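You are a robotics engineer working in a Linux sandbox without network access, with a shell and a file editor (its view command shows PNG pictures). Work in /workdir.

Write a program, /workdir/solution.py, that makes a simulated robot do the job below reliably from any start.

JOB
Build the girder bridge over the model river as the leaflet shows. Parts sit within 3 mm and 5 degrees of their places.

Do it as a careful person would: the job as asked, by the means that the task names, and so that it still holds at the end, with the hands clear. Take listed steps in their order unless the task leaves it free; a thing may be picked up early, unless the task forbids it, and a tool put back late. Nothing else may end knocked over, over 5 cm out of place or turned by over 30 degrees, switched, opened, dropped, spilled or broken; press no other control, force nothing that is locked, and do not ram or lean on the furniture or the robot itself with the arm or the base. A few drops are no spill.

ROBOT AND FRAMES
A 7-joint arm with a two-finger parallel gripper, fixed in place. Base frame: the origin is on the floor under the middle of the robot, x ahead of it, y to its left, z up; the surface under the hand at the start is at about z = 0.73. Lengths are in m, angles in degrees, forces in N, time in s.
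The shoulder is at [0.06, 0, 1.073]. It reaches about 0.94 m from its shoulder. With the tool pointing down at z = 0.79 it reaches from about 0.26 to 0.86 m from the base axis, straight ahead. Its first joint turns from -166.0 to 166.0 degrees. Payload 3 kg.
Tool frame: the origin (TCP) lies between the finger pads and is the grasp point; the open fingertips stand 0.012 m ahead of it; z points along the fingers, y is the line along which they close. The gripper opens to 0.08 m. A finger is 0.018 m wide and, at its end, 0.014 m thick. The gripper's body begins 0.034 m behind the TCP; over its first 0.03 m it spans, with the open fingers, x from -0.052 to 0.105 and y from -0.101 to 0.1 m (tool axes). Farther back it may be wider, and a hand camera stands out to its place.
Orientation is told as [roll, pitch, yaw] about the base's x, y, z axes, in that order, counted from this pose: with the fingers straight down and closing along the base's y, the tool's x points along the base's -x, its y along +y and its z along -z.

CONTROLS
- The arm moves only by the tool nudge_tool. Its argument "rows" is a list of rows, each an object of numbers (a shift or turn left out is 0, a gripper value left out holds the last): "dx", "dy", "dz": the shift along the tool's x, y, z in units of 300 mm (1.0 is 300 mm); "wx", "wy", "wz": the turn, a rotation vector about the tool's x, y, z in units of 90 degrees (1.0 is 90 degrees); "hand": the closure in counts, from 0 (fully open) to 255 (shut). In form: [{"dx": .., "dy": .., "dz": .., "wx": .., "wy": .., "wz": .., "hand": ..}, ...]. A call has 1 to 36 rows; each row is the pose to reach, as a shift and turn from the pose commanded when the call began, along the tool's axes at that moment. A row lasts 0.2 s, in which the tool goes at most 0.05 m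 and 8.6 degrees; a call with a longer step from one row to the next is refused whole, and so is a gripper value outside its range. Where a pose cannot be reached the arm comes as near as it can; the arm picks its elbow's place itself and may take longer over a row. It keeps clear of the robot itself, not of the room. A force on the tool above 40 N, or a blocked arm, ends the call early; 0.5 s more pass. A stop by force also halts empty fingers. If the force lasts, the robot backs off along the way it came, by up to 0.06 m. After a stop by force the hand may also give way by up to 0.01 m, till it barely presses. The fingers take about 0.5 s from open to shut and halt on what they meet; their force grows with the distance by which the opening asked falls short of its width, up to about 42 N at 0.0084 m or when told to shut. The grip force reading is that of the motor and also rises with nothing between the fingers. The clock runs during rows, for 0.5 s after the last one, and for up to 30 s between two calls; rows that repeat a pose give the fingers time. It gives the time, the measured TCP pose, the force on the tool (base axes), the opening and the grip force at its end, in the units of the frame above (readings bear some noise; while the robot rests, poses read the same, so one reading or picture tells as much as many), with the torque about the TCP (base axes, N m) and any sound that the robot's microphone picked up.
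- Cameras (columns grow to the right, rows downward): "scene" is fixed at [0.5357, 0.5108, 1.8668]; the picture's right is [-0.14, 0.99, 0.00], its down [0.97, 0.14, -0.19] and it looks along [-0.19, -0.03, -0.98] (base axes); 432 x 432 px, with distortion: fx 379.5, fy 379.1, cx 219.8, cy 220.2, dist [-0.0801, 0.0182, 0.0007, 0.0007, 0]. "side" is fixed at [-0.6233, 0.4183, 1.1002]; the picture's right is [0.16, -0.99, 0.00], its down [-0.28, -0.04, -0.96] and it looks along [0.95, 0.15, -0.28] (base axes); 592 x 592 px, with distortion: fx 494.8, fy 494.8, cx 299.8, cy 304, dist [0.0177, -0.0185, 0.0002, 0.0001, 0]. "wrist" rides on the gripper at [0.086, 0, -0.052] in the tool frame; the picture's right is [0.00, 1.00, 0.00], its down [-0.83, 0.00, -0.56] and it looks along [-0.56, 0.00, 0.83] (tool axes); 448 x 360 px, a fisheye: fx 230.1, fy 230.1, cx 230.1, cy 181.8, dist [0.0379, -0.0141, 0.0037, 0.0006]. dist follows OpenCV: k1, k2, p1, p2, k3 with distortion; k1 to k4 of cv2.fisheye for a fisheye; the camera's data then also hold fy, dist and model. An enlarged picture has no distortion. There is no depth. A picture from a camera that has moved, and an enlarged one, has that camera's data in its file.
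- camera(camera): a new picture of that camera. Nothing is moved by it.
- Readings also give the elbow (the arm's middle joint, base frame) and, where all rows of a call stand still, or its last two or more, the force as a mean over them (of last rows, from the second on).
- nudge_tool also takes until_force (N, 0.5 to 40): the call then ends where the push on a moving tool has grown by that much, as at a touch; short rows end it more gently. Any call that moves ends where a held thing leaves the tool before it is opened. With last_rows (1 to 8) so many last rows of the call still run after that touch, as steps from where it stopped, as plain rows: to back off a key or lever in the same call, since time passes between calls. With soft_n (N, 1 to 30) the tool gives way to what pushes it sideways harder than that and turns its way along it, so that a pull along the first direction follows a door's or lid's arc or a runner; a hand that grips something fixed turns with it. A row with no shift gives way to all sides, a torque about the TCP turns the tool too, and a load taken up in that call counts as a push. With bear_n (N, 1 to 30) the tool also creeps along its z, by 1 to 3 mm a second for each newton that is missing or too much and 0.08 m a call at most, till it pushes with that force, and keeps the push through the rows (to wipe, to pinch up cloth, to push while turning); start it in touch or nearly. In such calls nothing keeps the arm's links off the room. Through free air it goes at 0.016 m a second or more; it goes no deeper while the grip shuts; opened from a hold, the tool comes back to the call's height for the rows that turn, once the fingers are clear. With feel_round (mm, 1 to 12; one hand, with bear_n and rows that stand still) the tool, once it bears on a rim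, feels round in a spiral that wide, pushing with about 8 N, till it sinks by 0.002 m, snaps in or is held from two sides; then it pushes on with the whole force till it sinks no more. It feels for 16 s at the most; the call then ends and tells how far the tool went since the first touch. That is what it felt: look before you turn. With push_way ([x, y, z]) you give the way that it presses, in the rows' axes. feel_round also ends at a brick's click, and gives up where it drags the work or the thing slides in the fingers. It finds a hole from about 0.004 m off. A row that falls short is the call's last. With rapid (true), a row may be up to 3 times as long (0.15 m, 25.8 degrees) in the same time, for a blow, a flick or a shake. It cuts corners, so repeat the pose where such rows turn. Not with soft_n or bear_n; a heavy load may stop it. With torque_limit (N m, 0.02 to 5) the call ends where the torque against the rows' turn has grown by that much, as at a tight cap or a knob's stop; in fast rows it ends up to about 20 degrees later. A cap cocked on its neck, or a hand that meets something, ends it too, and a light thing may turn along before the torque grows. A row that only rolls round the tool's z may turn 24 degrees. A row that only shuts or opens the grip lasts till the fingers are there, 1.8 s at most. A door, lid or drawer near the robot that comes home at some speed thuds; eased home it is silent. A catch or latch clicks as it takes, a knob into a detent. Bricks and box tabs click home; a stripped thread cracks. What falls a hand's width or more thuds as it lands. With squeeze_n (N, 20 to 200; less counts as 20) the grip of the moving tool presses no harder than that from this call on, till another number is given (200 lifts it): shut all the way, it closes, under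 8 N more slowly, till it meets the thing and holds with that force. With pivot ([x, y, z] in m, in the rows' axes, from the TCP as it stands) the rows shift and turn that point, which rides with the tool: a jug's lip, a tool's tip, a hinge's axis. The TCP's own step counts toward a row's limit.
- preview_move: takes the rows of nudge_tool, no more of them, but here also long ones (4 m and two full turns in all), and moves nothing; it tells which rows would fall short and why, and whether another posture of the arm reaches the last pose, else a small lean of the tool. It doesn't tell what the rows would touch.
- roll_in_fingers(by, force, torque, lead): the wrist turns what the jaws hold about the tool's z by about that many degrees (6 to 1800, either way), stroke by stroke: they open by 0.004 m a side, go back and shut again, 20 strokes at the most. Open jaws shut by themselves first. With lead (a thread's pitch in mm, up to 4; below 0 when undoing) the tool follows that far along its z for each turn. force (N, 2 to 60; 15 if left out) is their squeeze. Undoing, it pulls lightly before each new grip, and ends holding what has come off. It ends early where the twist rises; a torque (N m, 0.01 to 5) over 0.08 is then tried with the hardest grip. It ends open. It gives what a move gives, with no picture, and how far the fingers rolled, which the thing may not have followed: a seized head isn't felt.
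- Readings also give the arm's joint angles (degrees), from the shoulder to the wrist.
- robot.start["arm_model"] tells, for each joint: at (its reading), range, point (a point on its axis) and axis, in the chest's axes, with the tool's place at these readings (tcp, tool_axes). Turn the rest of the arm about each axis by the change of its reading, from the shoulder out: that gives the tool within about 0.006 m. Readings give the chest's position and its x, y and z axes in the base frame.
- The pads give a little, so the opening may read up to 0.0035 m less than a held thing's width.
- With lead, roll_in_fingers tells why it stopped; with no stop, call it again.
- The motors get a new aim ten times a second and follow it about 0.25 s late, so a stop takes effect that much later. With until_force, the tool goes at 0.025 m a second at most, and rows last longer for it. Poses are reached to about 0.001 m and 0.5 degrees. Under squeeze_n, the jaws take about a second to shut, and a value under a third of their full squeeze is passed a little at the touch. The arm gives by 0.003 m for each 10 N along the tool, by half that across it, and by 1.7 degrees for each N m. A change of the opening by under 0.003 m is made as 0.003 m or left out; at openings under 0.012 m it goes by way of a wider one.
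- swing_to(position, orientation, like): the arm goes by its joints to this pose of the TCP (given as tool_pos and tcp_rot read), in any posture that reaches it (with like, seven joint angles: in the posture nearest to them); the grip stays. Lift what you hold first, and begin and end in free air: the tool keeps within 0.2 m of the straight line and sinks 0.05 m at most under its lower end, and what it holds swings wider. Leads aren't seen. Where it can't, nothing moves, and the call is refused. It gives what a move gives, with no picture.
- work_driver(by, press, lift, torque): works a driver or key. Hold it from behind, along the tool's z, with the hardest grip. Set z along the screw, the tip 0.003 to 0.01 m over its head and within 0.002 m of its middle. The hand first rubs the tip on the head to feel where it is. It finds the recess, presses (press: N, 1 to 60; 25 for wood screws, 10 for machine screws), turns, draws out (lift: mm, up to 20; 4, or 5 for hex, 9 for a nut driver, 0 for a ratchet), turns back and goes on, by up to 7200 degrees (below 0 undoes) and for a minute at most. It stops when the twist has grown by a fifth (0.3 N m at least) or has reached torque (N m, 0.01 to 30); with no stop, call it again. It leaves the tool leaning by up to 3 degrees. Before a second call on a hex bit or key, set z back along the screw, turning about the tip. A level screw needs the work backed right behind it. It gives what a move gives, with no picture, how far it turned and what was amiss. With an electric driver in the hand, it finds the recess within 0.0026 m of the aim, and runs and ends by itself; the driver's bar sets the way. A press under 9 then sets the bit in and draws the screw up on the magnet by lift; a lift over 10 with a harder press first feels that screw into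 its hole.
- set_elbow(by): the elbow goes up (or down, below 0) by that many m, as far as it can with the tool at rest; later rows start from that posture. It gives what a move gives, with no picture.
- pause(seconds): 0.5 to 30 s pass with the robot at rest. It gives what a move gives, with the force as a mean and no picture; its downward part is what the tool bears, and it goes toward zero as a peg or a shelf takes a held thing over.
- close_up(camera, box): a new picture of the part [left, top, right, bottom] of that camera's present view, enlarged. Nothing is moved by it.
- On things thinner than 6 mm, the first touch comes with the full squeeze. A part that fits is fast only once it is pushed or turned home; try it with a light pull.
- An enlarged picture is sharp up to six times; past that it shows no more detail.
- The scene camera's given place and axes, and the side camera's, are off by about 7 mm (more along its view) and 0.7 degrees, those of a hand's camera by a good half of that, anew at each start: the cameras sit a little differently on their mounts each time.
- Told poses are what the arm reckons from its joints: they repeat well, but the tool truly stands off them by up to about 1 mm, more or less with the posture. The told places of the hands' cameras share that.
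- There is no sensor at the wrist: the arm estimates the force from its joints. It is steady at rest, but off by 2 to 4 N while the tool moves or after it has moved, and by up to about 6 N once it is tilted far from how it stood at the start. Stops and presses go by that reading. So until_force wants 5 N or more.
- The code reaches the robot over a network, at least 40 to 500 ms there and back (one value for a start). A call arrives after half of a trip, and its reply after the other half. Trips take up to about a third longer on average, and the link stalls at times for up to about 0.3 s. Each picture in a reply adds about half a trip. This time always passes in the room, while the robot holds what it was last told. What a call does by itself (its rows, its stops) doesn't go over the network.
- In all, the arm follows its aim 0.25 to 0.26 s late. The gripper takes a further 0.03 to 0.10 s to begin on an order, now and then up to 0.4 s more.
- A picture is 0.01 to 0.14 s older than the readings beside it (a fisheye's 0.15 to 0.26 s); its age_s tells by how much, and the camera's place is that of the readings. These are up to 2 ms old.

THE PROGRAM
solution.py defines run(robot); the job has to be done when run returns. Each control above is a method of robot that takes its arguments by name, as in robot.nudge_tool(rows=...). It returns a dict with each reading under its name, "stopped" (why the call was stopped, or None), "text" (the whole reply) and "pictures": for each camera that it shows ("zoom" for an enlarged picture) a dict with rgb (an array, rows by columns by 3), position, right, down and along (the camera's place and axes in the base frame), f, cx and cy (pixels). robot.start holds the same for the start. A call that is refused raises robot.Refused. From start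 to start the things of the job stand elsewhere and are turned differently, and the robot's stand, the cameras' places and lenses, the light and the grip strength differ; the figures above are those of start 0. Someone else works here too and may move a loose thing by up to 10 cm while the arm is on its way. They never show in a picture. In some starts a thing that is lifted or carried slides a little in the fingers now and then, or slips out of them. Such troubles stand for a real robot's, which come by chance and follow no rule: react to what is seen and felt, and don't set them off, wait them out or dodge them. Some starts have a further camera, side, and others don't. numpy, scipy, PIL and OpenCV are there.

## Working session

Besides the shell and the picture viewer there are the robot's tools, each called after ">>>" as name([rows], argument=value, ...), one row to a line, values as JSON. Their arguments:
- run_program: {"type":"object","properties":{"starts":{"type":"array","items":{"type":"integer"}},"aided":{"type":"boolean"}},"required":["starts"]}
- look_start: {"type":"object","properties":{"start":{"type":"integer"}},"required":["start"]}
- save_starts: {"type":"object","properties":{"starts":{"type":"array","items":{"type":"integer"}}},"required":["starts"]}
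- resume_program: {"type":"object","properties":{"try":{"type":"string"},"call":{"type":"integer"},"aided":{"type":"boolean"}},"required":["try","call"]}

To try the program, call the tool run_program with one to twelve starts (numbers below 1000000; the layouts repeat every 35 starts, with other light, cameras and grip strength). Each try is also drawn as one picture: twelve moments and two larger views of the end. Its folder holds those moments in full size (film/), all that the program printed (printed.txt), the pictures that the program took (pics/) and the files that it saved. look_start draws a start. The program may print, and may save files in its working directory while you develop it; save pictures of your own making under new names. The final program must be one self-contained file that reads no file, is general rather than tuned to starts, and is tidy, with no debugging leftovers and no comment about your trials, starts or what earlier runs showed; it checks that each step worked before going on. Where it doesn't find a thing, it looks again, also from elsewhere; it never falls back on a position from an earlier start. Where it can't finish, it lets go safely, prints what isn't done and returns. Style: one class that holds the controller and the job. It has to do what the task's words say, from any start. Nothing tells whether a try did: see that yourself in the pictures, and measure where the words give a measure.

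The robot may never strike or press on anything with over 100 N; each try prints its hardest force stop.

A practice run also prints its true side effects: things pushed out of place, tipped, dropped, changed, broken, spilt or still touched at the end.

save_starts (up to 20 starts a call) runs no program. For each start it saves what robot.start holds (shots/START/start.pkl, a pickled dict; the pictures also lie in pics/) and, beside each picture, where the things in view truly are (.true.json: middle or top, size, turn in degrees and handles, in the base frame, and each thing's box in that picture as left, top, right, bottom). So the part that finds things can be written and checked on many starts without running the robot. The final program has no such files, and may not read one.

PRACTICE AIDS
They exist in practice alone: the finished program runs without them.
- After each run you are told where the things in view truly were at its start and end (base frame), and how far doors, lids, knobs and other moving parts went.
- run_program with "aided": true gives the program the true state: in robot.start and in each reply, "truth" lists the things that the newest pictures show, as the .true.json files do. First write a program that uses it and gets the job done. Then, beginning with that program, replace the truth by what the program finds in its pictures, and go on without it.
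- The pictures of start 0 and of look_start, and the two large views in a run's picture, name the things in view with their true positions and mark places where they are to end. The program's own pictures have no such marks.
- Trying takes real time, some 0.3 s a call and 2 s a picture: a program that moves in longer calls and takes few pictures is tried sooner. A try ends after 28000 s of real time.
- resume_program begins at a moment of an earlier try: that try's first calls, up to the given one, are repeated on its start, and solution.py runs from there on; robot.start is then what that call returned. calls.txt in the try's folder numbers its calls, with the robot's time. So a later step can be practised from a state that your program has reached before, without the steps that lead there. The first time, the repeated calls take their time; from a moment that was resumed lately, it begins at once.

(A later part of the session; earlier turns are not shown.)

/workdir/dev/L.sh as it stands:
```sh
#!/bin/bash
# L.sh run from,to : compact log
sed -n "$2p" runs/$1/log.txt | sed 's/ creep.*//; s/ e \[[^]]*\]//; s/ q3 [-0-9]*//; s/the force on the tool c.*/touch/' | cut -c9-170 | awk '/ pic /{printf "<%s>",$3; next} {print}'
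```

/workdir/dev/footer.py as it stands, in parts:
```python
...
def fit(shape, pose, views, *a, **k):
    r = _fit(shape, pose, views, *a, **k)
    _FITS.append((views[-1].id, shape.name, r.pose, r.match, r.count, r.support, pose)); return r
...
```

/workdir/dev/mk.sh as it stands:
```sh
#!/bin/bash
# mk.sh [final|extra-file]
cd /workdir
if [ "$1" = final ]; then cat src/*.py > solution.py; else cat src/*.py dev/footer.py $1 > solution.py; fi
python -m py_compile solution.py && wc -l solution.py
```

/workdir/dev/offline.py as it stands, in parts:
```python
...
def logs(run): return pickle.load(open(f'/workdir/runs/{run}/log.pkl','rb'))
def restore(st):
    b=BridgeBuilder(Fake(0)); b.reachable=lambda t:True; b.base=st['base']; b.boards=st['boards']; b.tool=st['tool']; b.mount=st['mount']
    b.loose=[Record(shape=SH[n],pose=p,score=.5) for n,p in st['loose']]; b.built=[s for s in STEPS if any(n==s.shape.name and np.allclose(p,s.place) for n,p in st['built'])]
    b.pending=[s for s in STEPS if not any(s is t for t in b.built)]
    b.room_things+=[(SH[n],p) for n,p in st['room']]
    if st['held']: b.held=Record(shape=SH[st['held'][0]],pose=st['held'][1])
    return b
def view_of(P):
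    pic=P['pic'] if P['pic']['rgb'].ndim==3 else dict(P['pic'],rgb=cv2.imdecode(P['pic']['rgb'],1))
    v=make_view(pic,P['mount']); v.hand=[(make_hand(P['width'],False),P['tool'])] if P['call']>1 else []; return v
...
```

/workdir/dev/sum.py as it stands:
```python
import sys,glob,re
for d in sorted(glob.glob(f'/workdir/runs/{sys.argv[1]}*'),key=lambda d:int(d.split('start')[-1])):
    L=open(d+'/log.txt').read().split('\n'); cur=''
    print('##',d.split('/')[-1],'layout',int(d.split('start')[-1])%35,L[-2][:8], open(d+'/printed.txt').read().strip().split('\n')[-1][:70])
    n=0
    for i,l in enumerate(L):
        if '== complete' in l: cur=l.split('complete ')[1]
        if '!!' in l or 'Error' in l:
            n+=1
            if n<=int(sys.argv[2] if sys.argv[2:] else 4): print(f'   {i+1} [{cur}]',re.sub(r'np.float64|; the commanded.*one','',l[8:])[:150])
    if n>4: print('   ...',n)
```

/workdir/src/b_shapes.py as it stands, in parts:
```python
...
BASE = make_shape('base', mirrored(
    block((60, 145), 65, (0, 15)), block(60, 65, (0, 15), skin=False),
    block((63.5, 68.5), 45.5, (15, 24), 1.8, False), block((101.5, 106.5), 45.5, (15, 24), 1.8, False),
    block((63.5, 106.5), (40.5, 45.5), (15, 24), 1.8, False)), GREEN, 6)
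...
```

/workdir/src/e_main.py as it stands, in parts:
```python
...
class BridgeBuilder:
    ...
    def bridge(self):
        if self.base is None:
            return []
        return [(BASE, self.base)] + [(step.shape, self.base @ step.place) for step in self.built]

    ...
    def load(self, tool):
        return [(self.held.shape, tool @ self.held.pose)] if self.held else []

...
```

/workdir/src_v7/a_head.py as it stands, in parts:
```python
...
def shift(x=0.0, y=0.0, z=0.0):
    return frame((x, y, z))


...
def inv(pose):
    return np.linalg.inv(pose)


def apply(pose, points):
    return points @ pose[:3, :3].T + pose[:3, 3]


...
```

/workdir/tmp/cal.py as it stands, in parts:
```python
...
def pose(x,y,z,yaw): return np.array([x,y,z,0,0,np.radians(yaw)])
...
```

View /workdir/tmp/a.png

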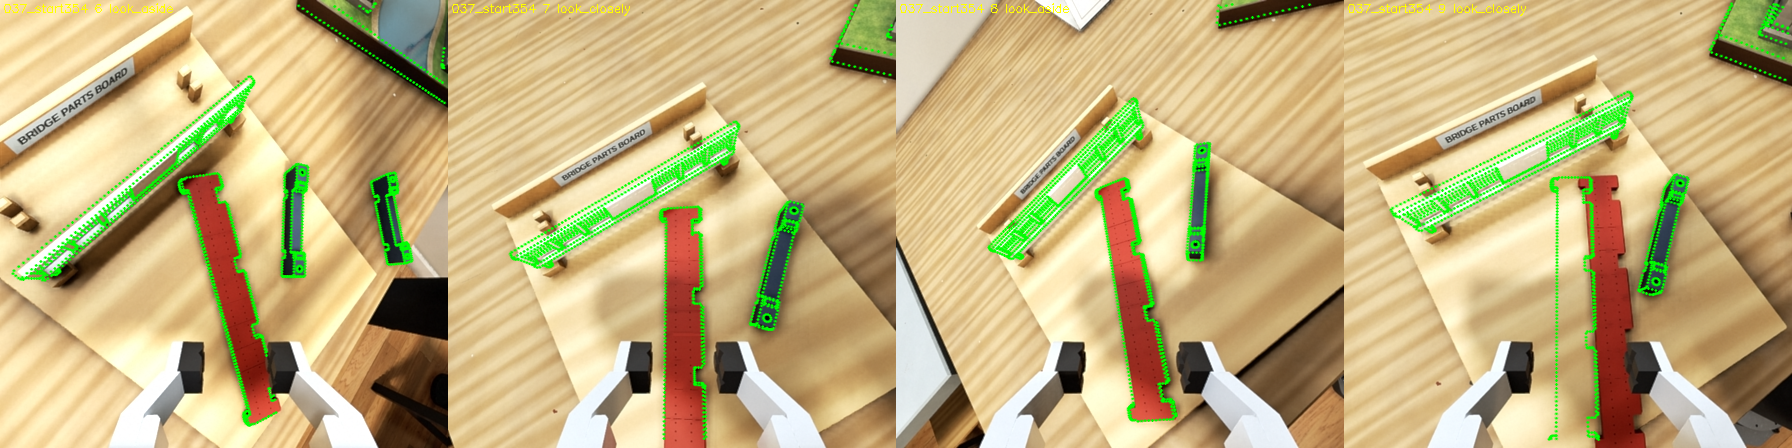

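```bash
cd /workdir && dev/mk.sh
```

```text
1685 solution.py
```

>>> run_program(starts=[351,1046,1039,1040,1002,1003,1008,1009,1012,1052], aided=true)

```text
start 351: the program ran to its end; ended at 483 s after 345 calls; force stops 0; side effects: none; picture: runs/038_start351/film.png
truly, at the start (base frame, m): river base middle [0.442, 0.447, 0.742], turned -138.0 degrees; stone pier middle [0.218, 0.664, 0.765], turned 135.0 degrees; pier cap middle [0.141, 0.592, 0.746], turned -46.0 degrees; plate girder middle [0.315, 0.72, 0.757], turned -46.0 degrees; cross beam middle [0.155, 0.746, 0.747], turned 24.0 degrees; cross beam middle [0.248, 0.527, 0.748], turned -19.0 degrees; bridge railing middle [0.285, 0.691, 0.758], turned -46.0 degrees; stone pier middle [0.631, 0.039, 0.765], turned 170.0 degrees; pier cap middle [0.609, 0.128, 0.746], turned -48.0 degrees; plate girder middle [0.749, 0.292, 0.757], turned -48.0 degrees; cross beam middle [0.528, 0.252, 0.748], turned -171.0 degrees; cross beam middle [0.457, 0.215, 0.746], turned -105.0 degrees; bridge railing middle [0.718, 0.264, 0.758], turned -48.0 degrees; track deck middle [0.669, 0.221, 0.747], turned -48.0 degrees; bridge deck board middle [0.663, 0.215, 0.743], turned -48.0 degrees; bridge parts board middle [0.232, 0.639, 0.743], turned -46.0 degrees
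truly, at the end (base frame, m): river base middle [0.442, 0.447, 0.742], turned -138.0 degrees; stone pier middle [0.378, 0.39, 0.773], turned -138.0 degrees; pier cap middle [0.379, 0.391, 0.8], turned -139.0 degrees; plate girder middle [0.423, 0.47, 0.815], turned -139.0 degrees; cross beam middle [0.467, 0.468, 0.831], turned 41.0 degrees; cross beam middle [0.371, 0.383, 0.831], turned 42.0 degrees; bridge railing middle [0.413, 0.48, 0.85], turned -139.0 degrees; stone pier middle [0.505, 0.503, 0.773], turned -138.0 degrees; pier cap middle [0.506, 0.503, 0.8], turned 42.0 degrees; plate girder middle [0.463, 0.425, 0.815], turned -138.0 degrees; cross beam middle [0.515, 0.51, 0.831], turned -138.0 degrees; cross beam middle [0.419, 0.426, 0.831], turned -138.0 degrees; bridge railing middle [0.473, 0.413, 0.85], turned -138.0 degrees; track deck middle [0.443, 0.447, 0.838], turned -138.0 degrees; bridge leaflet middle [0.689, 0.663, 0.863], turned -46.0 degrees; bridge parts board middle [0.232, 0.639, 0.743], turned -46.0 degrees
The bridge is built.

start 1046: the program ran to its end; ended at 596 s after 391 calls; force stops 0; side effects: none; picture: runs/038_start1046/film.png
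truly, at the start (base frame, m): river base middle [0.466, 0.444, 0.742], turned -43.0 degrees; stone pier middle [0.145, 0.569, 0.765], turned 18.0 degrees; pier cap middle [0.281, 0.574, 0.746], turned 83.0 degrees; plate girder middle [0.3, 0.753, 0.757], turned -41.0 degrees; cross beam middle [0.208, 0.489, 0.748], turned -27.0 degrees; cross beam middle [0.14, 0.786, 0.736], turned 132.0 degrees; bridge railing middle [0.273, 0.721, 0.758], turned -41.0 degrees; stone pier middle [0.653, 0.036, 0.765], turned 57.0 degrees; pier cap middle [0.593, 0.11, 0.746], turned -47.0 degrees; plate girder middle [0.73, 0.277, 0.757], turned -47.0 degrees; cross beam middle [0.493, 0.147, 0.748], turned 39.0 degrees; cross beam middle [0.513, 0.222, 0.748], turned -162.0 degrees; bridge railing middle [0.7, 0.249, 0.758], turned -47.0 degrees; track deck middle [0.652, 0.204, 0.747], turned -47.0 degrees
truly, at the end (base frame, m): river base middle [0.466, 0.444, 0.742], turned -43.0 degrees; stone pier middle [0.405, 0.503, 0.773], turned -43.0 degrees; pier cap middle [0.405, 0.504, 0.8], turned -44.0 degrees; plate girder middle [0.446, 0.422, 0.815], turned -44.0 degrees; cross beam middle [0.397, 0.51, 0.831], turned -44.0 degrees; cross beam middle [0.444, 0.466, 0.831], turned -44.0 degrees; bridge railing middle [0.435, 0.412, 0.85], turned -43.0 degrees; stone pier middle [0.528, 0.386, 0.773], turned 136.0 degrees; pier cap middle [0.527, 0.386, 0.8], turned -44.0 degrees; plate girder middle [0.487, 0.466, 0.815], turned -44.0 degrees; cross beam middle [0.49, 0.422, 0.831], turned -44.0 degrees; cross beam middle [0.536, 0.378, 0.831], turned 136.0 degrees; bridge railing middle [0.497, 0.476, 0.85], turned -44.0 degrees; track deck middle [0.467, 0.444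, 0.838], turned -44.0 degrees; bridge leaflet middle [0.697, 0.643, 0.863], turned -40.0 degrees; bridge deck board middle [0.645, 0.198, 0.743], turned -47.0 degrees
Trouble: the fingers did not close on the cross beam.
The bridge is built.

start 1039: the program ran to its end; ended at 719 s after 451 calls; force stops 0; side effects: none; picture: runs/038_start1039/film.png
truly, at the start (base frame, m): river base middle [0.557, 0.38, 0.742], turned 50.0 degrees; stone pier middle [0.142, 0.654, 0.765], turned 152.0 degrees; pier cap middle [0.197, 0.737, 0.746], turned 15.0 degrees; plate girder middle [0.336, 0.749, 0.757], turned -45.0 degrees; cross beam middle [0.191, 0.522, 0.748], turned -88.0 degrees; cross beam middle [0.281, 0.524, 0.748], turned -47.0 degrees; bridge railing middle [0.306, 0.719, 0.758], turned -45.0 degrees; stone pier middle [0.752, 0.07, 0.765], turned -43.0 degrees; pier cap middle [0.685, 0.129, 0.746], turned 143.0 degrees; plate girder middle [0.825, 0.293, 0.757], turned -43.0 degrees; cross beam middle [0.655, 0.159, 0.748], turned -43.0 degrees; cross beam middle [0.617, 0.194, 0.748], turned -43.0 degrees; bridge railing middle [0.797, 0.263, 0.758], turned -43.0 degrees; track deck middle [0.753, 0.215, 0.747], turned -43.0 degrees
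truly, at the end (base frame, m): river base middle [0.557, 0.38, 0.742], turned 50.0 degrees; stone pier middle [0.502, 0.316, 0.773], turned 49.0 degrees; pier cap middle [0.503, 0.316, 0.8], turned 50.0 degrees; plate girder middle [0.582, 0.362, 0.815], turned -131.0 degrees; cross beam middle [0.58, 0.405, 0.831], turned -131.0 degrees; cross beam middle [0.497, 0.308, 0.831], turned -131.0 degrees; bridge railing middle [0.593, 0.351, 0.85], turned -131.0 degrees; stone pier middle [0.612, 0.445, 0.773], turned 50.0 degrees; pier cap middle [0.613, 0.445, 0.8], turned -130.0 degrees; plate girder middle [0.536, 0.401, 0.815], turned -130.0 degrees; cross beam middle [0.539, 0.357, 0.831], turned 49.0 degrees; cross beam middle [0.622, 0.454, 0.831], turned 50.0 degrees; bridge railing middle [0.525, 0.41, 0.85], turned 49.0 degrees; track deck middle [0.56, 0.381, 0.838], turned -130.0 degrees; bridge deck board middle [0.747, 0.208, 0.743], turned -43.0 degrees; bridge leaflet middle [0.779, 0.65, 0.863], turned -49.0 degrees
Trouble: the fingers met something beside the cap.
Trouble: the girder does not seem to sit right.
The bridge is built.

start 1040: the program ran to its end; ended at 579 s after 362 calls; force stops 0; side effects: none; picture: runs/038_start1040/film.png
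truly, at the start (base frame, m): river base middle [0.432, 0.451, 0.742], turned 27.0 degrees; stone pier middle [0.26, 0.614, 0.765], turned 111.0 degrees; pier cap middle [0.051, 0.628, 0.746], turned 142.0 degrees; plate girder middle [0.261, 0.749, 0.757], turned -40.0 degrees; cross beam middle [0.128, 0.555, 0.748], turned 130.0 degrees; cross beam middle [0.17, 0.67, 0.748], turned -168.0 degrees; bridge railing middle [0.234, 0.717, 0.758], turned -40.0 degrees; stone pier middle [0.634, 0.076, 0.765], turned 44.0 degrees; pier cap middle [0.541, 0.132, 0.746], turned 101.0 degrees; plate girder middle [0.708, 0.328, 0.757], turned -47.0 degrees; cross beam middle [0.489, 0.2, 0.748], turned 114.0 degrees; cross beam middle [0.673, 0.116, 0.747], turned -128.0 degrees; bridge railing middle [0.677, 0.299, 0.758], turned -47.0 degrees; track deck middle [0.63, 0.255, 0.747], turned -47.0 degrees; bridge parts board middle [0.187, 0.66, 0.743], turned -40.0 degrees
truly, at the end (base frame, m): river base middle [0.431, 0.447, 0.742], turned 27.0 degrees; stone pier middle [0.355, 0.409, 0.773], turned -153.0 degrees; pier cap middle [0.507, 0.486, 0.8], turned 27.0 degrees; plate girder middle [0.419, 0.474, 0.815], turned 27.0 degrees; cross beam middle [0.404, 0.433, 0.831], turned 27.0 degrees; cross beam middle [0.518, 0.491, 0.831], turned -153.0 degrees; bridge railing middle [0.411, 0.487, 0.85], turned 27.0 degrees; stone pier middle [0.507, 0.486, 0.773], turned 26.0 degrees; pier cap middle [0.356, 0.409, 0.8], turned -153.0 degrees; plate girder middle [0.446, 0.421, 0.815], turned -153.0 degrees; cross beam middle [0.347, 0.404, 0.831], turned -152.0 degrees; cross beam middle [0.461, 0.462, 0.831], turned -153.0 degrees; bridge railing middle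 [0.453, 0.407, 0.85], turned -153.0 degrees; track deck middle [0.432, 0.448, 0.838], turned 27.0 degrees; bridge leaflet middle [0.665, 0.714, 0.863], turned -39.0 degrees; bridge deck board middle [0.623, 0.249, 0.743], turned -47.0 degrees
The bridge is built.

start 1002: the program ran to its end; ended at 635 s after 350 calls; force stops 0; side effects: none; picture: runs/038_start1002/film.png
truly, at the start (base frame, m): river base middle [0.349, 0.495, 0.742], turned 46.0 degrees; stone pier middle [-0.022, 0.664, 0.764], turned 117.0 degrees; pier cap middle [0.246, 0.607, 0.746], turned -113.0 degrees; plate girder middle [0.264, 0.765, 0.757], turned -47.0 degrees; cross beam middle [0.093, 0.538, 0.746], turned 60.0 degrees; cross beam middle [0.086, 0.781, 0.747], turned -125.0 degrees; bridge railing middle [0.233, 0.737, 0.758], turned -47.0 degrees; stone pier middle [0.599, 0.084, 0.765], turned 114.0 degrees; pier cap middle [0.564, 0.156, 0.746], turned -48.0 degrees; plate girder middle [0.704, 0.321, 0.757], turned -48.0 degrees; cross beam middle [0.496, 0.174, 0.748], turned -57.0 degrees; cross beam middle [0.444, 0.221, 0.748], turned 108.0 degrees; bridge railing middle [0.673, 0.293, 0.758], turned -48.0 degrees; track deck middle [0.624, 0.249, 0.747], turned -48.0 degrees; bridge deck board middle [0.618, 0.243, 0.743], turned -48.0 degrees
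truly, at the end (base frame, m): river base middle [0.349, 0.495, 0.742], turned 46.0 degrees; stone pier middle [0.29, 0.433, 0.773], turned 46.0 degrees; pier cap middle [0.29, 0.434, 0.8], turned -134.0 degrees; plate girder middle [0.371, 0.475, 0.815], turned -134.0 degrees; cross beam middle [0.415, 0.565, 0.831], turned 47.0 degrees; cross beam middle [0.372, 0.519, 0.831], turned -134.0 degrees; bridge railing middle [0.382, 0.465, 0.85], turned -134.0 degrees; stone pier middle [0.408, 0.557, 0.773], turned -134.0 degrees; pier cap middle [0.408, 0.557, 0.8], turned 47.0 degrees; plate girder middle [0.328, 0.517, 0.815], turned -134.0 degrees; cross beam middle [0.327, 0.473, 0.831], turned 46.0 degrees; cross beam middle [0.283, 0.426, 0.831], turned -133.0 degrees; bridge railing middle [0.317, 0.527, 0.85], turned -134.0 degrees; track deck middle [0.349, 0.496, 0.838], turned -133.0 degrees; bridge parts board middle [0.179, 0.687, 0.743], turned -47.0 degrees; bridge leaflet middle [0.677, 0.69, 0.863], turned -55.0 degrees
The bridge is built.

start 1003: the program ran to its end; ended at 660 s after 368 calls; force stops 0; side effects: none; picture: runs/038_start1003/film.png
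truly, at the start (base frame, m): river base middle [0.446, 0.489, 0.742], turned 42.0 degrees; stone pier middle [0.22, 0.488, 0.757], turned -100.0 degrees; pier cap middle [0.06, 0.665, 0.746], turned 107.0 degrees; plate girder middle [0.317, 0.783, 0.757], turned -48.0 degrees; cross beam middle [0.164, 0.769, 0.748], turned -51.0 degrees; cross beam middle [0.29, 0.597, 0.748], turned 138.0 degrees; bridge railing middle [0.286, 0.755, 0.758], turned -48.0 degrees; stone pier middle [0.654, 0.069, 0.764], turned -112.0 degrees; pier cap middle [0.617, 0.183, 0.746], turned -50.0 degrees; plate girder middle [0.762, 0.343, 0.757], turned -50.0 degrees; cross beam middle [0.577, 0.231, 0.748], turned -50.0 degrees; cross beam middle [0.543, 0.271, 0.748], turned -50.0 degrees; bridge railing middle [0.73, 0.316, 0.758], turned -50.0 degrees; track deck middle [0.68, 0.274, 0.747], turned -50.0 degrees; bridge parts board middle [0.231, 0.705, 0.743], turned -48.0 degrees
truly, at the end (base frame, m): river base middle [0.446, 0.489, 0.742], turned 42.0 degrees; stone pier middle [0.383, 0.432, 0.773], turned -138.0 degrees; pier cap middle [0.51, 0.546, 0.8], turned 42.0 degrees; plate girder middle [0.427, 0.511, 0.815], turned -138.0 degrees; cross beam middle [0.471, 0.511, 0.831], turned -138.0 degrees; cross beam middle [0.376, 0.424, 0.831], turned -138.0 degrees; bridge railing middle [0.417, 0.521, 0.85], turned -138.0 degrees; stone pier middle [0.509, 0.546, 0.773], turned -138.0 degrees; pier cap middle [0.383, 0.432, 0.8], turned 42.0 degrees; plate girder middle [0.467, 0.467, 0.815], turned -138.0 degrees; cross beam middle [0.423, 0.467, 0.831], turned 42.0 degrees; cross beam middle [0.518, 0.553, 0.831], turned 42.0 degrees; bridge railing middle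 [0.477, 0.455, 0.85], turned -138.0 degrees; track deck middle [0.447, 0.488, 0.838], turned -138.0 degrees; bridge leaflet middle [0.76, 0.67, 0.863], turned -59.0 degrees; bridge deck board middle [0.674, 0.268, 0.743], turned -50.0 degrees
Trouble: the cap is not where it was.
The bridge is built.

start 1008: the program ran to its end; ended at 581 s after 347 calls; force stops 0; side effects: none; picture: runs/038_start1008/film.png
truly, at the start (base frame, m): river base middle [0.436, 0.424, 0.742], turned -152.0 degrees; stone pier middle [0.084, 0.741, 0.764], turned 64.0 degrees; pier cap middle [0.107, 0.616, 0.746], turned -50.0 degrees; plate girder middle [0.29, 0.73, 0.757], turned -50.0 degrees; cross beam middle [0.241, 0.645, 0.748], turned 19.0 degrees; cross beam middle [0.162, 0.511, 0.748], turned 121.0 degrees; bridge railing middle [0.257, 0.704, 0.758], turned -50.0 degrees; stone pier middle [0.625, 0.037, 0.765], turned 138.0 degrees; pier cap middle [0.618, 0.105, 0.746], turned -44.0 degrees; plate girder middle [0.745, 0.279, 0.757], turned -44.0 degrees; cross beam middle [0.557, 0.133, 0.748], turned -61.0 degrees; cross beam middle [0.503, 0.196, 0.748], turned -1.0 degrees; bridge railing middle [0.716, 0.249, 0.758], turned -44.0 degrees; track deck middle [0.671, 0.202, 0.747], turned -44.0 degrees; bridge parts board middle [0.2, 0.656, 0.743], turned -50.0 degrees
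truly, at the end (base frame, m): river base middle [0.436, 0.424, 0.742], turned -152.0 degrees; stone pier middle [0.511, 0.465, 0.773], turned 28.0 degrees; pier cap middle [0.36, 0.385, 0.8], turned -152.0 degrees; plate girder middle [0.421, 0.451, 0.815], turned -152.0 degrees; cross beam middle [0.407, 0.41, 0.831], turned 28.0 degrees; cross beam middle [0.351, 0.38, 0.831], turned -152.0 degrees; bridge railing middle [0.415, 0.464, 0.85], turned -152.0 degrees; stone pier middle [0.36, 0.384, 0.773], turned -152.0 degrees; pier cap middle [0.511, 0.465, 0.8], turned 28.0 degrees; plate girder middle [0.45, 0.399, 0.815], turned -152.0 degrees; cross beam middle [0.464, 0.44, 0.831], turned 28.0 degrees; cross beam middle [0.521, 0.47, 0.831], turned 28.0 degrees; bridge railing middle [0.457, 0.385, 0.85], turned 28.0 degrees; track deck middle [0.435, 0.425, 0.838], turned 28.0 degrees; bridge leaflet middle [0.706, 0.683, 0.863], turned -55.0 degrees; bridge parts board middle [0.201, 0.657, 0.743], turned -50.0 degrees
The bridge is built.

start 1009: the program ran to its end; ended at 478 s after 334 calls; force stops 0; side effects: none; picture: runs/038_start1009/film.png
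truly, at the start (base frame, m): river base middle [0.45, 0.462, 0.742], turned -52.0 degrees; stone pier middle [0.073, 0.683, 0.765], turned -56.0 degrees; pier cap middle [0.12, 0.535, 0.746], turned 39.0 degrees; plate girder middle [0.293, 0.723, 0.757], turned -47.0 degrees; cross beam middle [0.212, 0.632, 0.748], turned 65.0 degrees; cross beam middle [0.252, 0.525, 0.748], turned -57.0 degrees; bridge railing middle [0.263, 0.695, 0.758], turned -47.0 degrees; stone pier middle [0.673, 0.069, 0.765], turned 114.0 degrees; pier cap middle [0.609, 0.125, 0.746], turned -46.0 degrees; plate girder middle [0.741, 0.295, 0.757], turned -46.0 degrees; cross beam middle [0.523, 0.138, 0.748], turned -31.0 degrees; cross beam middle [0.602, 0.236, 0.748], turned -40.0 degrees; bridge railing middle [0.712, 0.266, 0.758], turned -46.0 degrees; track deck middle [0.734, 0.147, 0.743], turned -40.0 degrees; bridge parts board middle [0.209, 0.644, 0.743], turned -47.0 degrees
truly, at the end (base frame, m): river base middle [0.45, 0.462, 0.742], turned -53.0 degrees; stone pier middle [0.397, 0.53, 0.773], turned -53.0 degrees; pier cap middle [0.398, 0.53, 0.8], turned -53.0 degrees; plate girder middle [0.473, 0.482, 0.815], turned -52.0 degrees; cross beam middle [0.429, 0.489, 0.831], turned -53.0 degrees; cross beam middle [0.391, 0.54, 0.831], turned -53.0 degrees; bridge railing middle [0.485, 0.491, 0.85], turned -52.0 degrees; stone pier middle [0.501, 0.396, 0.773], turned 127.0 degrees; pier cap middle [0.501, 0.396, 0.8], turned -53.0 degrees; plate girder middle [0.425, 0.446, 0.815], turned -52.0 degrees; cross beam middle [0.468, 0.439, 0.831], turned -53.0 degrees; cross beam middle [0.507, 0.388, 0.831], turned -52.0 degrees; bridge railing middle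 [0.414, 0.436, 0.85], turned -52.0 degrees; track deck middle [0.449, 0.464, 0.838], turned 127.0 degrees; bridge leaflet middle [0.701, 0.664, 0.863], turned -58.0 degrees; bridge parts board middle [0.209, 0.644, 0.743], turned -47.0 degrees
The bridge is built.

start 1012: the program ran to its end; ended at 474 s after 352 calls; force stops 0; side effects: none; picture: runs/038_start1012/film.png
truly, at the start (base frame, m): river base middle [0.382, 0.464, 0.742], turned 54.0 degrees; stone pier middle [-0.019, 0.701, 0.764], turned -176.0 degrees; pier cap middle [0.076, 0.643, 0.746], turned -50.0 degrees; plate girder middle [0.258, 0.759, 0.757], turned -50.0 degrees; cross beam middle [0.145, 0.709, 0.748], turned 59.0 degrees; cross beam middle [0.218, 0.599, 0.748], turned 165.0 degrees; bridge railing middle [0.226, 0.732, 0.758], turned -50.0 degrees; stone pier middle [0.594, 0.135, 0.765], turned -50.0 degrees; pier cap middle [0.519, 0.164, 0.746], turned -81.0 degrees; plate girder middle [0.697, 0.347, 0.757], turned -50.0 degrees; cross beam middle [0.51, 0.237, 0.748], turned -50.0 degrees; cross beam middle [0.477, 0.277, 0.748], turned -50.0 degrees; bridge railing middle [0.664, 0.32, 0.758], turned -50.0 degrees; track deck middle [0.614, 0.279, 0.747], turned -50.0 degrees; bridge parts board middle [0.169, 0.684, 0.743], turned -50.0 degrees
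truly, at the end (base frame, m): river base middle [0.382, 0.464, 0.742], turned 54.0 degrees; stone pier middle [0.433, 0.533, 0.773], turned -126.0 degrees; pier cap middle [0.433, 0.533, 0.8], turned -126.0 degrees; plate girder middle [0.359, 0.482, 0.815], turned -126.0 degrees; cross beam middle [0.402, 0.491, 0.831], turned 54.0 degrees; cross beam middle [0.44, 0.542, 0.831], turned -126.0 degrees; bridge railing middle [0.347, 0.491, 0.85], turned -126.0 degrees; stone pier middle [0.331, 0.396, 0.773], turned 53.0 degrees; pier cap middle [0.332, 0.396, 0.8], turned 54.0 degrees; plate girder middle [0.407, 0.447, 0.815], turned -127.0 degrees; cross beam middle [0.364, 0.439, 0.831], turned 54.0 degrees; cross beam middle [0.326, 0.388, 0.831], turned 54.0 degrees; bridge railing middle [0.42, 0.438, 0.85], turned -127.0 degrees; track deck middle [0.383, 0.464, 0.838], turned -126.0 degrees; bridge leaflet middle [0.705, 0.68, 0.863], turned -61.0 degrees; bridge parts board middle [0.169, 0.684, 0.743], turned -50.0 degrees
The bridge is built.

start 1052: the program ran to its end; ended at 679 s after 429 calls; force stops 0; side effects: none; picture: runs/038_start1052/film.png
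truly, at the start (base frame, m): river base middle [0.496, 0.458, 0.742], turned 21.0 degrees; stone pier middle [0.174, 0.758, 0.763], turned -71.0 degrees; pier cap middle [0.082, 0.615, 0.738], turned 42.0 degrees; plate girder middle [0.368, 0.755, 0.757], turned -45.0 degrees; cross beam middle [0.298, 0.629, 0.748], turned -53.0 degrees; cross beam middle [0.194, 0.636, 0.748], turned 40.0 degrees; bridge railing middle [0.338, 0.726, 0.758], turned -45.0 degrees; stone pier middle [0.719, 0.069, 0.764], turned 7.0 degrees; pier cap middle [0.625, 0.121, 0.746], turned 166.0 degrees; plate girder middle [0.767, 0.342, 0.757], turned -39.0 degrees; cross beam middle [0.605, 0.197, 0.748], turned -39.0 degrees; cross beam middle [0.538, 0.213, 0.748], turned 134.0 degrees; bridge railing middle [0.74, 0.309, 0.758], turned -39.0 degrees; track deck middle [0.699, 0.259, 0.747], turned -39.0 degrees; bridge deck board middle [0.694, 0.252, 0.743], turned -39.0 degrees
truly, at the end (base frame, m): river base middle [0.496, 0.458, 0.742], turned 21.0 degrees; stone pier middle [0.417, 0.427, 0.773], turned -159.0 degrees; pier cap middle [0.575, 0.488, 0.8], turned 21.0 degrees; plate girder middle [0.486, 0.485, 0.815], turned 21.0 degrees; cross beam middle [0.407, 0.422, 0.831], turned -159.0 degrees; cross beam middle [0.526, 0.468, 0.831], turned 21.0 degrees; bridge railing middle [0.48, 0.499, 0.85], turned 21.0 degrees; stone pier middle [0.575, 0.488, 0.773], turned 21.0 degrees; pier cap middle [0.417, 0.427, 0.8], turned -159.0 degrees; plate girder middle [0.507, 0.429, 0.815], turned 21.0 degrees; cross beam middle [0.467, 0.445, 0.831], turned 21.0 degrees; cross beam middle [0.586, 0.491, 0.831], turned -159.0 degrees; bridge railing middle [0.512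, 0.415, 0.85], turned -159.0 degrees; track deck middle [0.497, 0.457, 0.838], turned 21.0 degrees; bridge parts board middle [0.286, 0.673, 0.743], turned -45.0 degrees; bridge leaflet middle [0.761, 0.668, 0.863], turned -44.0 degrees
Trouble: the fingers met something beside the cap.
Trouble: the fingers met something beside the cap.
Trouble: the fingers met something beside the cap.
The bridge is built.
```

```bash
cd /workdir; R=$(ls runs | tail -1 | cut -c1-3); python dev/sum.py $R; python dev/err.py $R
```

```text
## 038_start351 layout 1 [ 1452]  The bridge is built.
## 038_start1002 layout 22 [ 1877]  The bridge is built.
## 038_start1003 layout 23 [ 1885]  The bridge is built.
   122 [cap 2] !! approach the cap is not where it was [0.38, 0.38, 0.19, 0.24, 0.28, 0.23, 0.26, 0.2]
## 038_start1008 layout 28 [ 1759]  The bridge is built.
## 038_start1009 layout 29 [ 1465]  The bridge is built.
## 038_start1012 layout 32 [ 1444]  The bridge is built.
## 038_start1039 layout 24 [ 2297]  The bridge is built.
   126 [cap 2] !! pick the fingers met something beside the cap []
   287 [girder 5] !! build_in the girder does not seem to sit right [0.65, 0.42, 0.47, 0.65, 0.21, 0.31, 0.47, 0.36]
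## 038_start1040 layout 25 [ 1836]  The bridge is built.
## 038_start1046 layout 31 [ 1790]  The bridge is built.
   315 [cross beam 9] !! pick the fingers did not close on the cross beam []
## 038_start1052 layout 2 [ 2113]  The bridge is built.
   144 [cap 3] !! pick the fingers met something beside the cap []
   162 [cap 3] !! pick the fingers met something beside the cap []
   180 [cap 3] !! pick the fingers met something beside the cap []
038_start100 pie(-1,-1)(1,1) cap(0,0)(1,1) gir(1,0)(1,0) bea(0,1)(1,0)(1,1)(1,0) rai(1,0)(1,0) dec(1,1) max 1.4
038_start100 pie(0,0)(0,0) cap(1,0)(0,0) gir(1,-1)(1,0) bea(1,0)(0,-1)(0,-1)(0,-1) rai(0,-2)(0,-1) dec(0,-1) max 1.8
038_start100 pie(0,-1)(1,0) cap(0,-1)(0,-1) gir(1,-1)(-1,-1) bea(0,-1)(0,-1)(0,-1)(-1,-1) rai(0,0)(0,-1) dec(0,-1) max 1.5
038_start100 pie(-1,-1)(-2,1) cap(-1,-1)(-2,1) gir(-2,0)(-2,0) bea(-2,-1)(-2,0)(-3,1)(-3,1) rai(-2,0)(-1,1) dec(-2,0) max 2.8
038_start101 pie(1,-1)(0,1) cap(1,-1)(1,0) gir(1,-1)(1,0) bea(2,0)(1,-1)(1,0)(2,1) rai(1,-1)(1,-1) dec(1,-1) max 1.7
038_start103 pie(1,1)(0,0) cap(1,0)(1,-1) gir(2,-1)(3,0) bea(2,-2)(2,0)(3,-1)(2,-2) rai(1,-1)(2,-1) dec(3,-2) max 3.3
038_start104 pie(0,1)(0,0) cap(0,0)(1,0) gir(2,0)(2,0) bea(2,0)(1,0)(2,0)(2,0) rai(0,0)(1,-1) dec(1,0) max 1.6
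038_start104 pie(0,2)(0,0) cap(-1,2)(-1,-1) gir(0,0)(0,0) bea(1,1)(1,1)(1,0)(0,-1) rai(-1,0)(1,0) dec(1,1) max 2.3
038_start105 pie(0,-1)(0,0) cap(0,0)(0,-1) gir(0,-1)(0,-1) bea(0,-2)(0,-1)(0,-2)(0,-1) rai(0,-1)(0,-1) dec(1,-1) max 1.8
038_start351 pie(1,0)(1,1) cap(-1,-1)(0,1) gir(-1,0)(-1,0) bea(-1,1)(0,0)(0,2)(-1,0) rai(-1,1)(0,1) dec(-1,1) max 2.1
```

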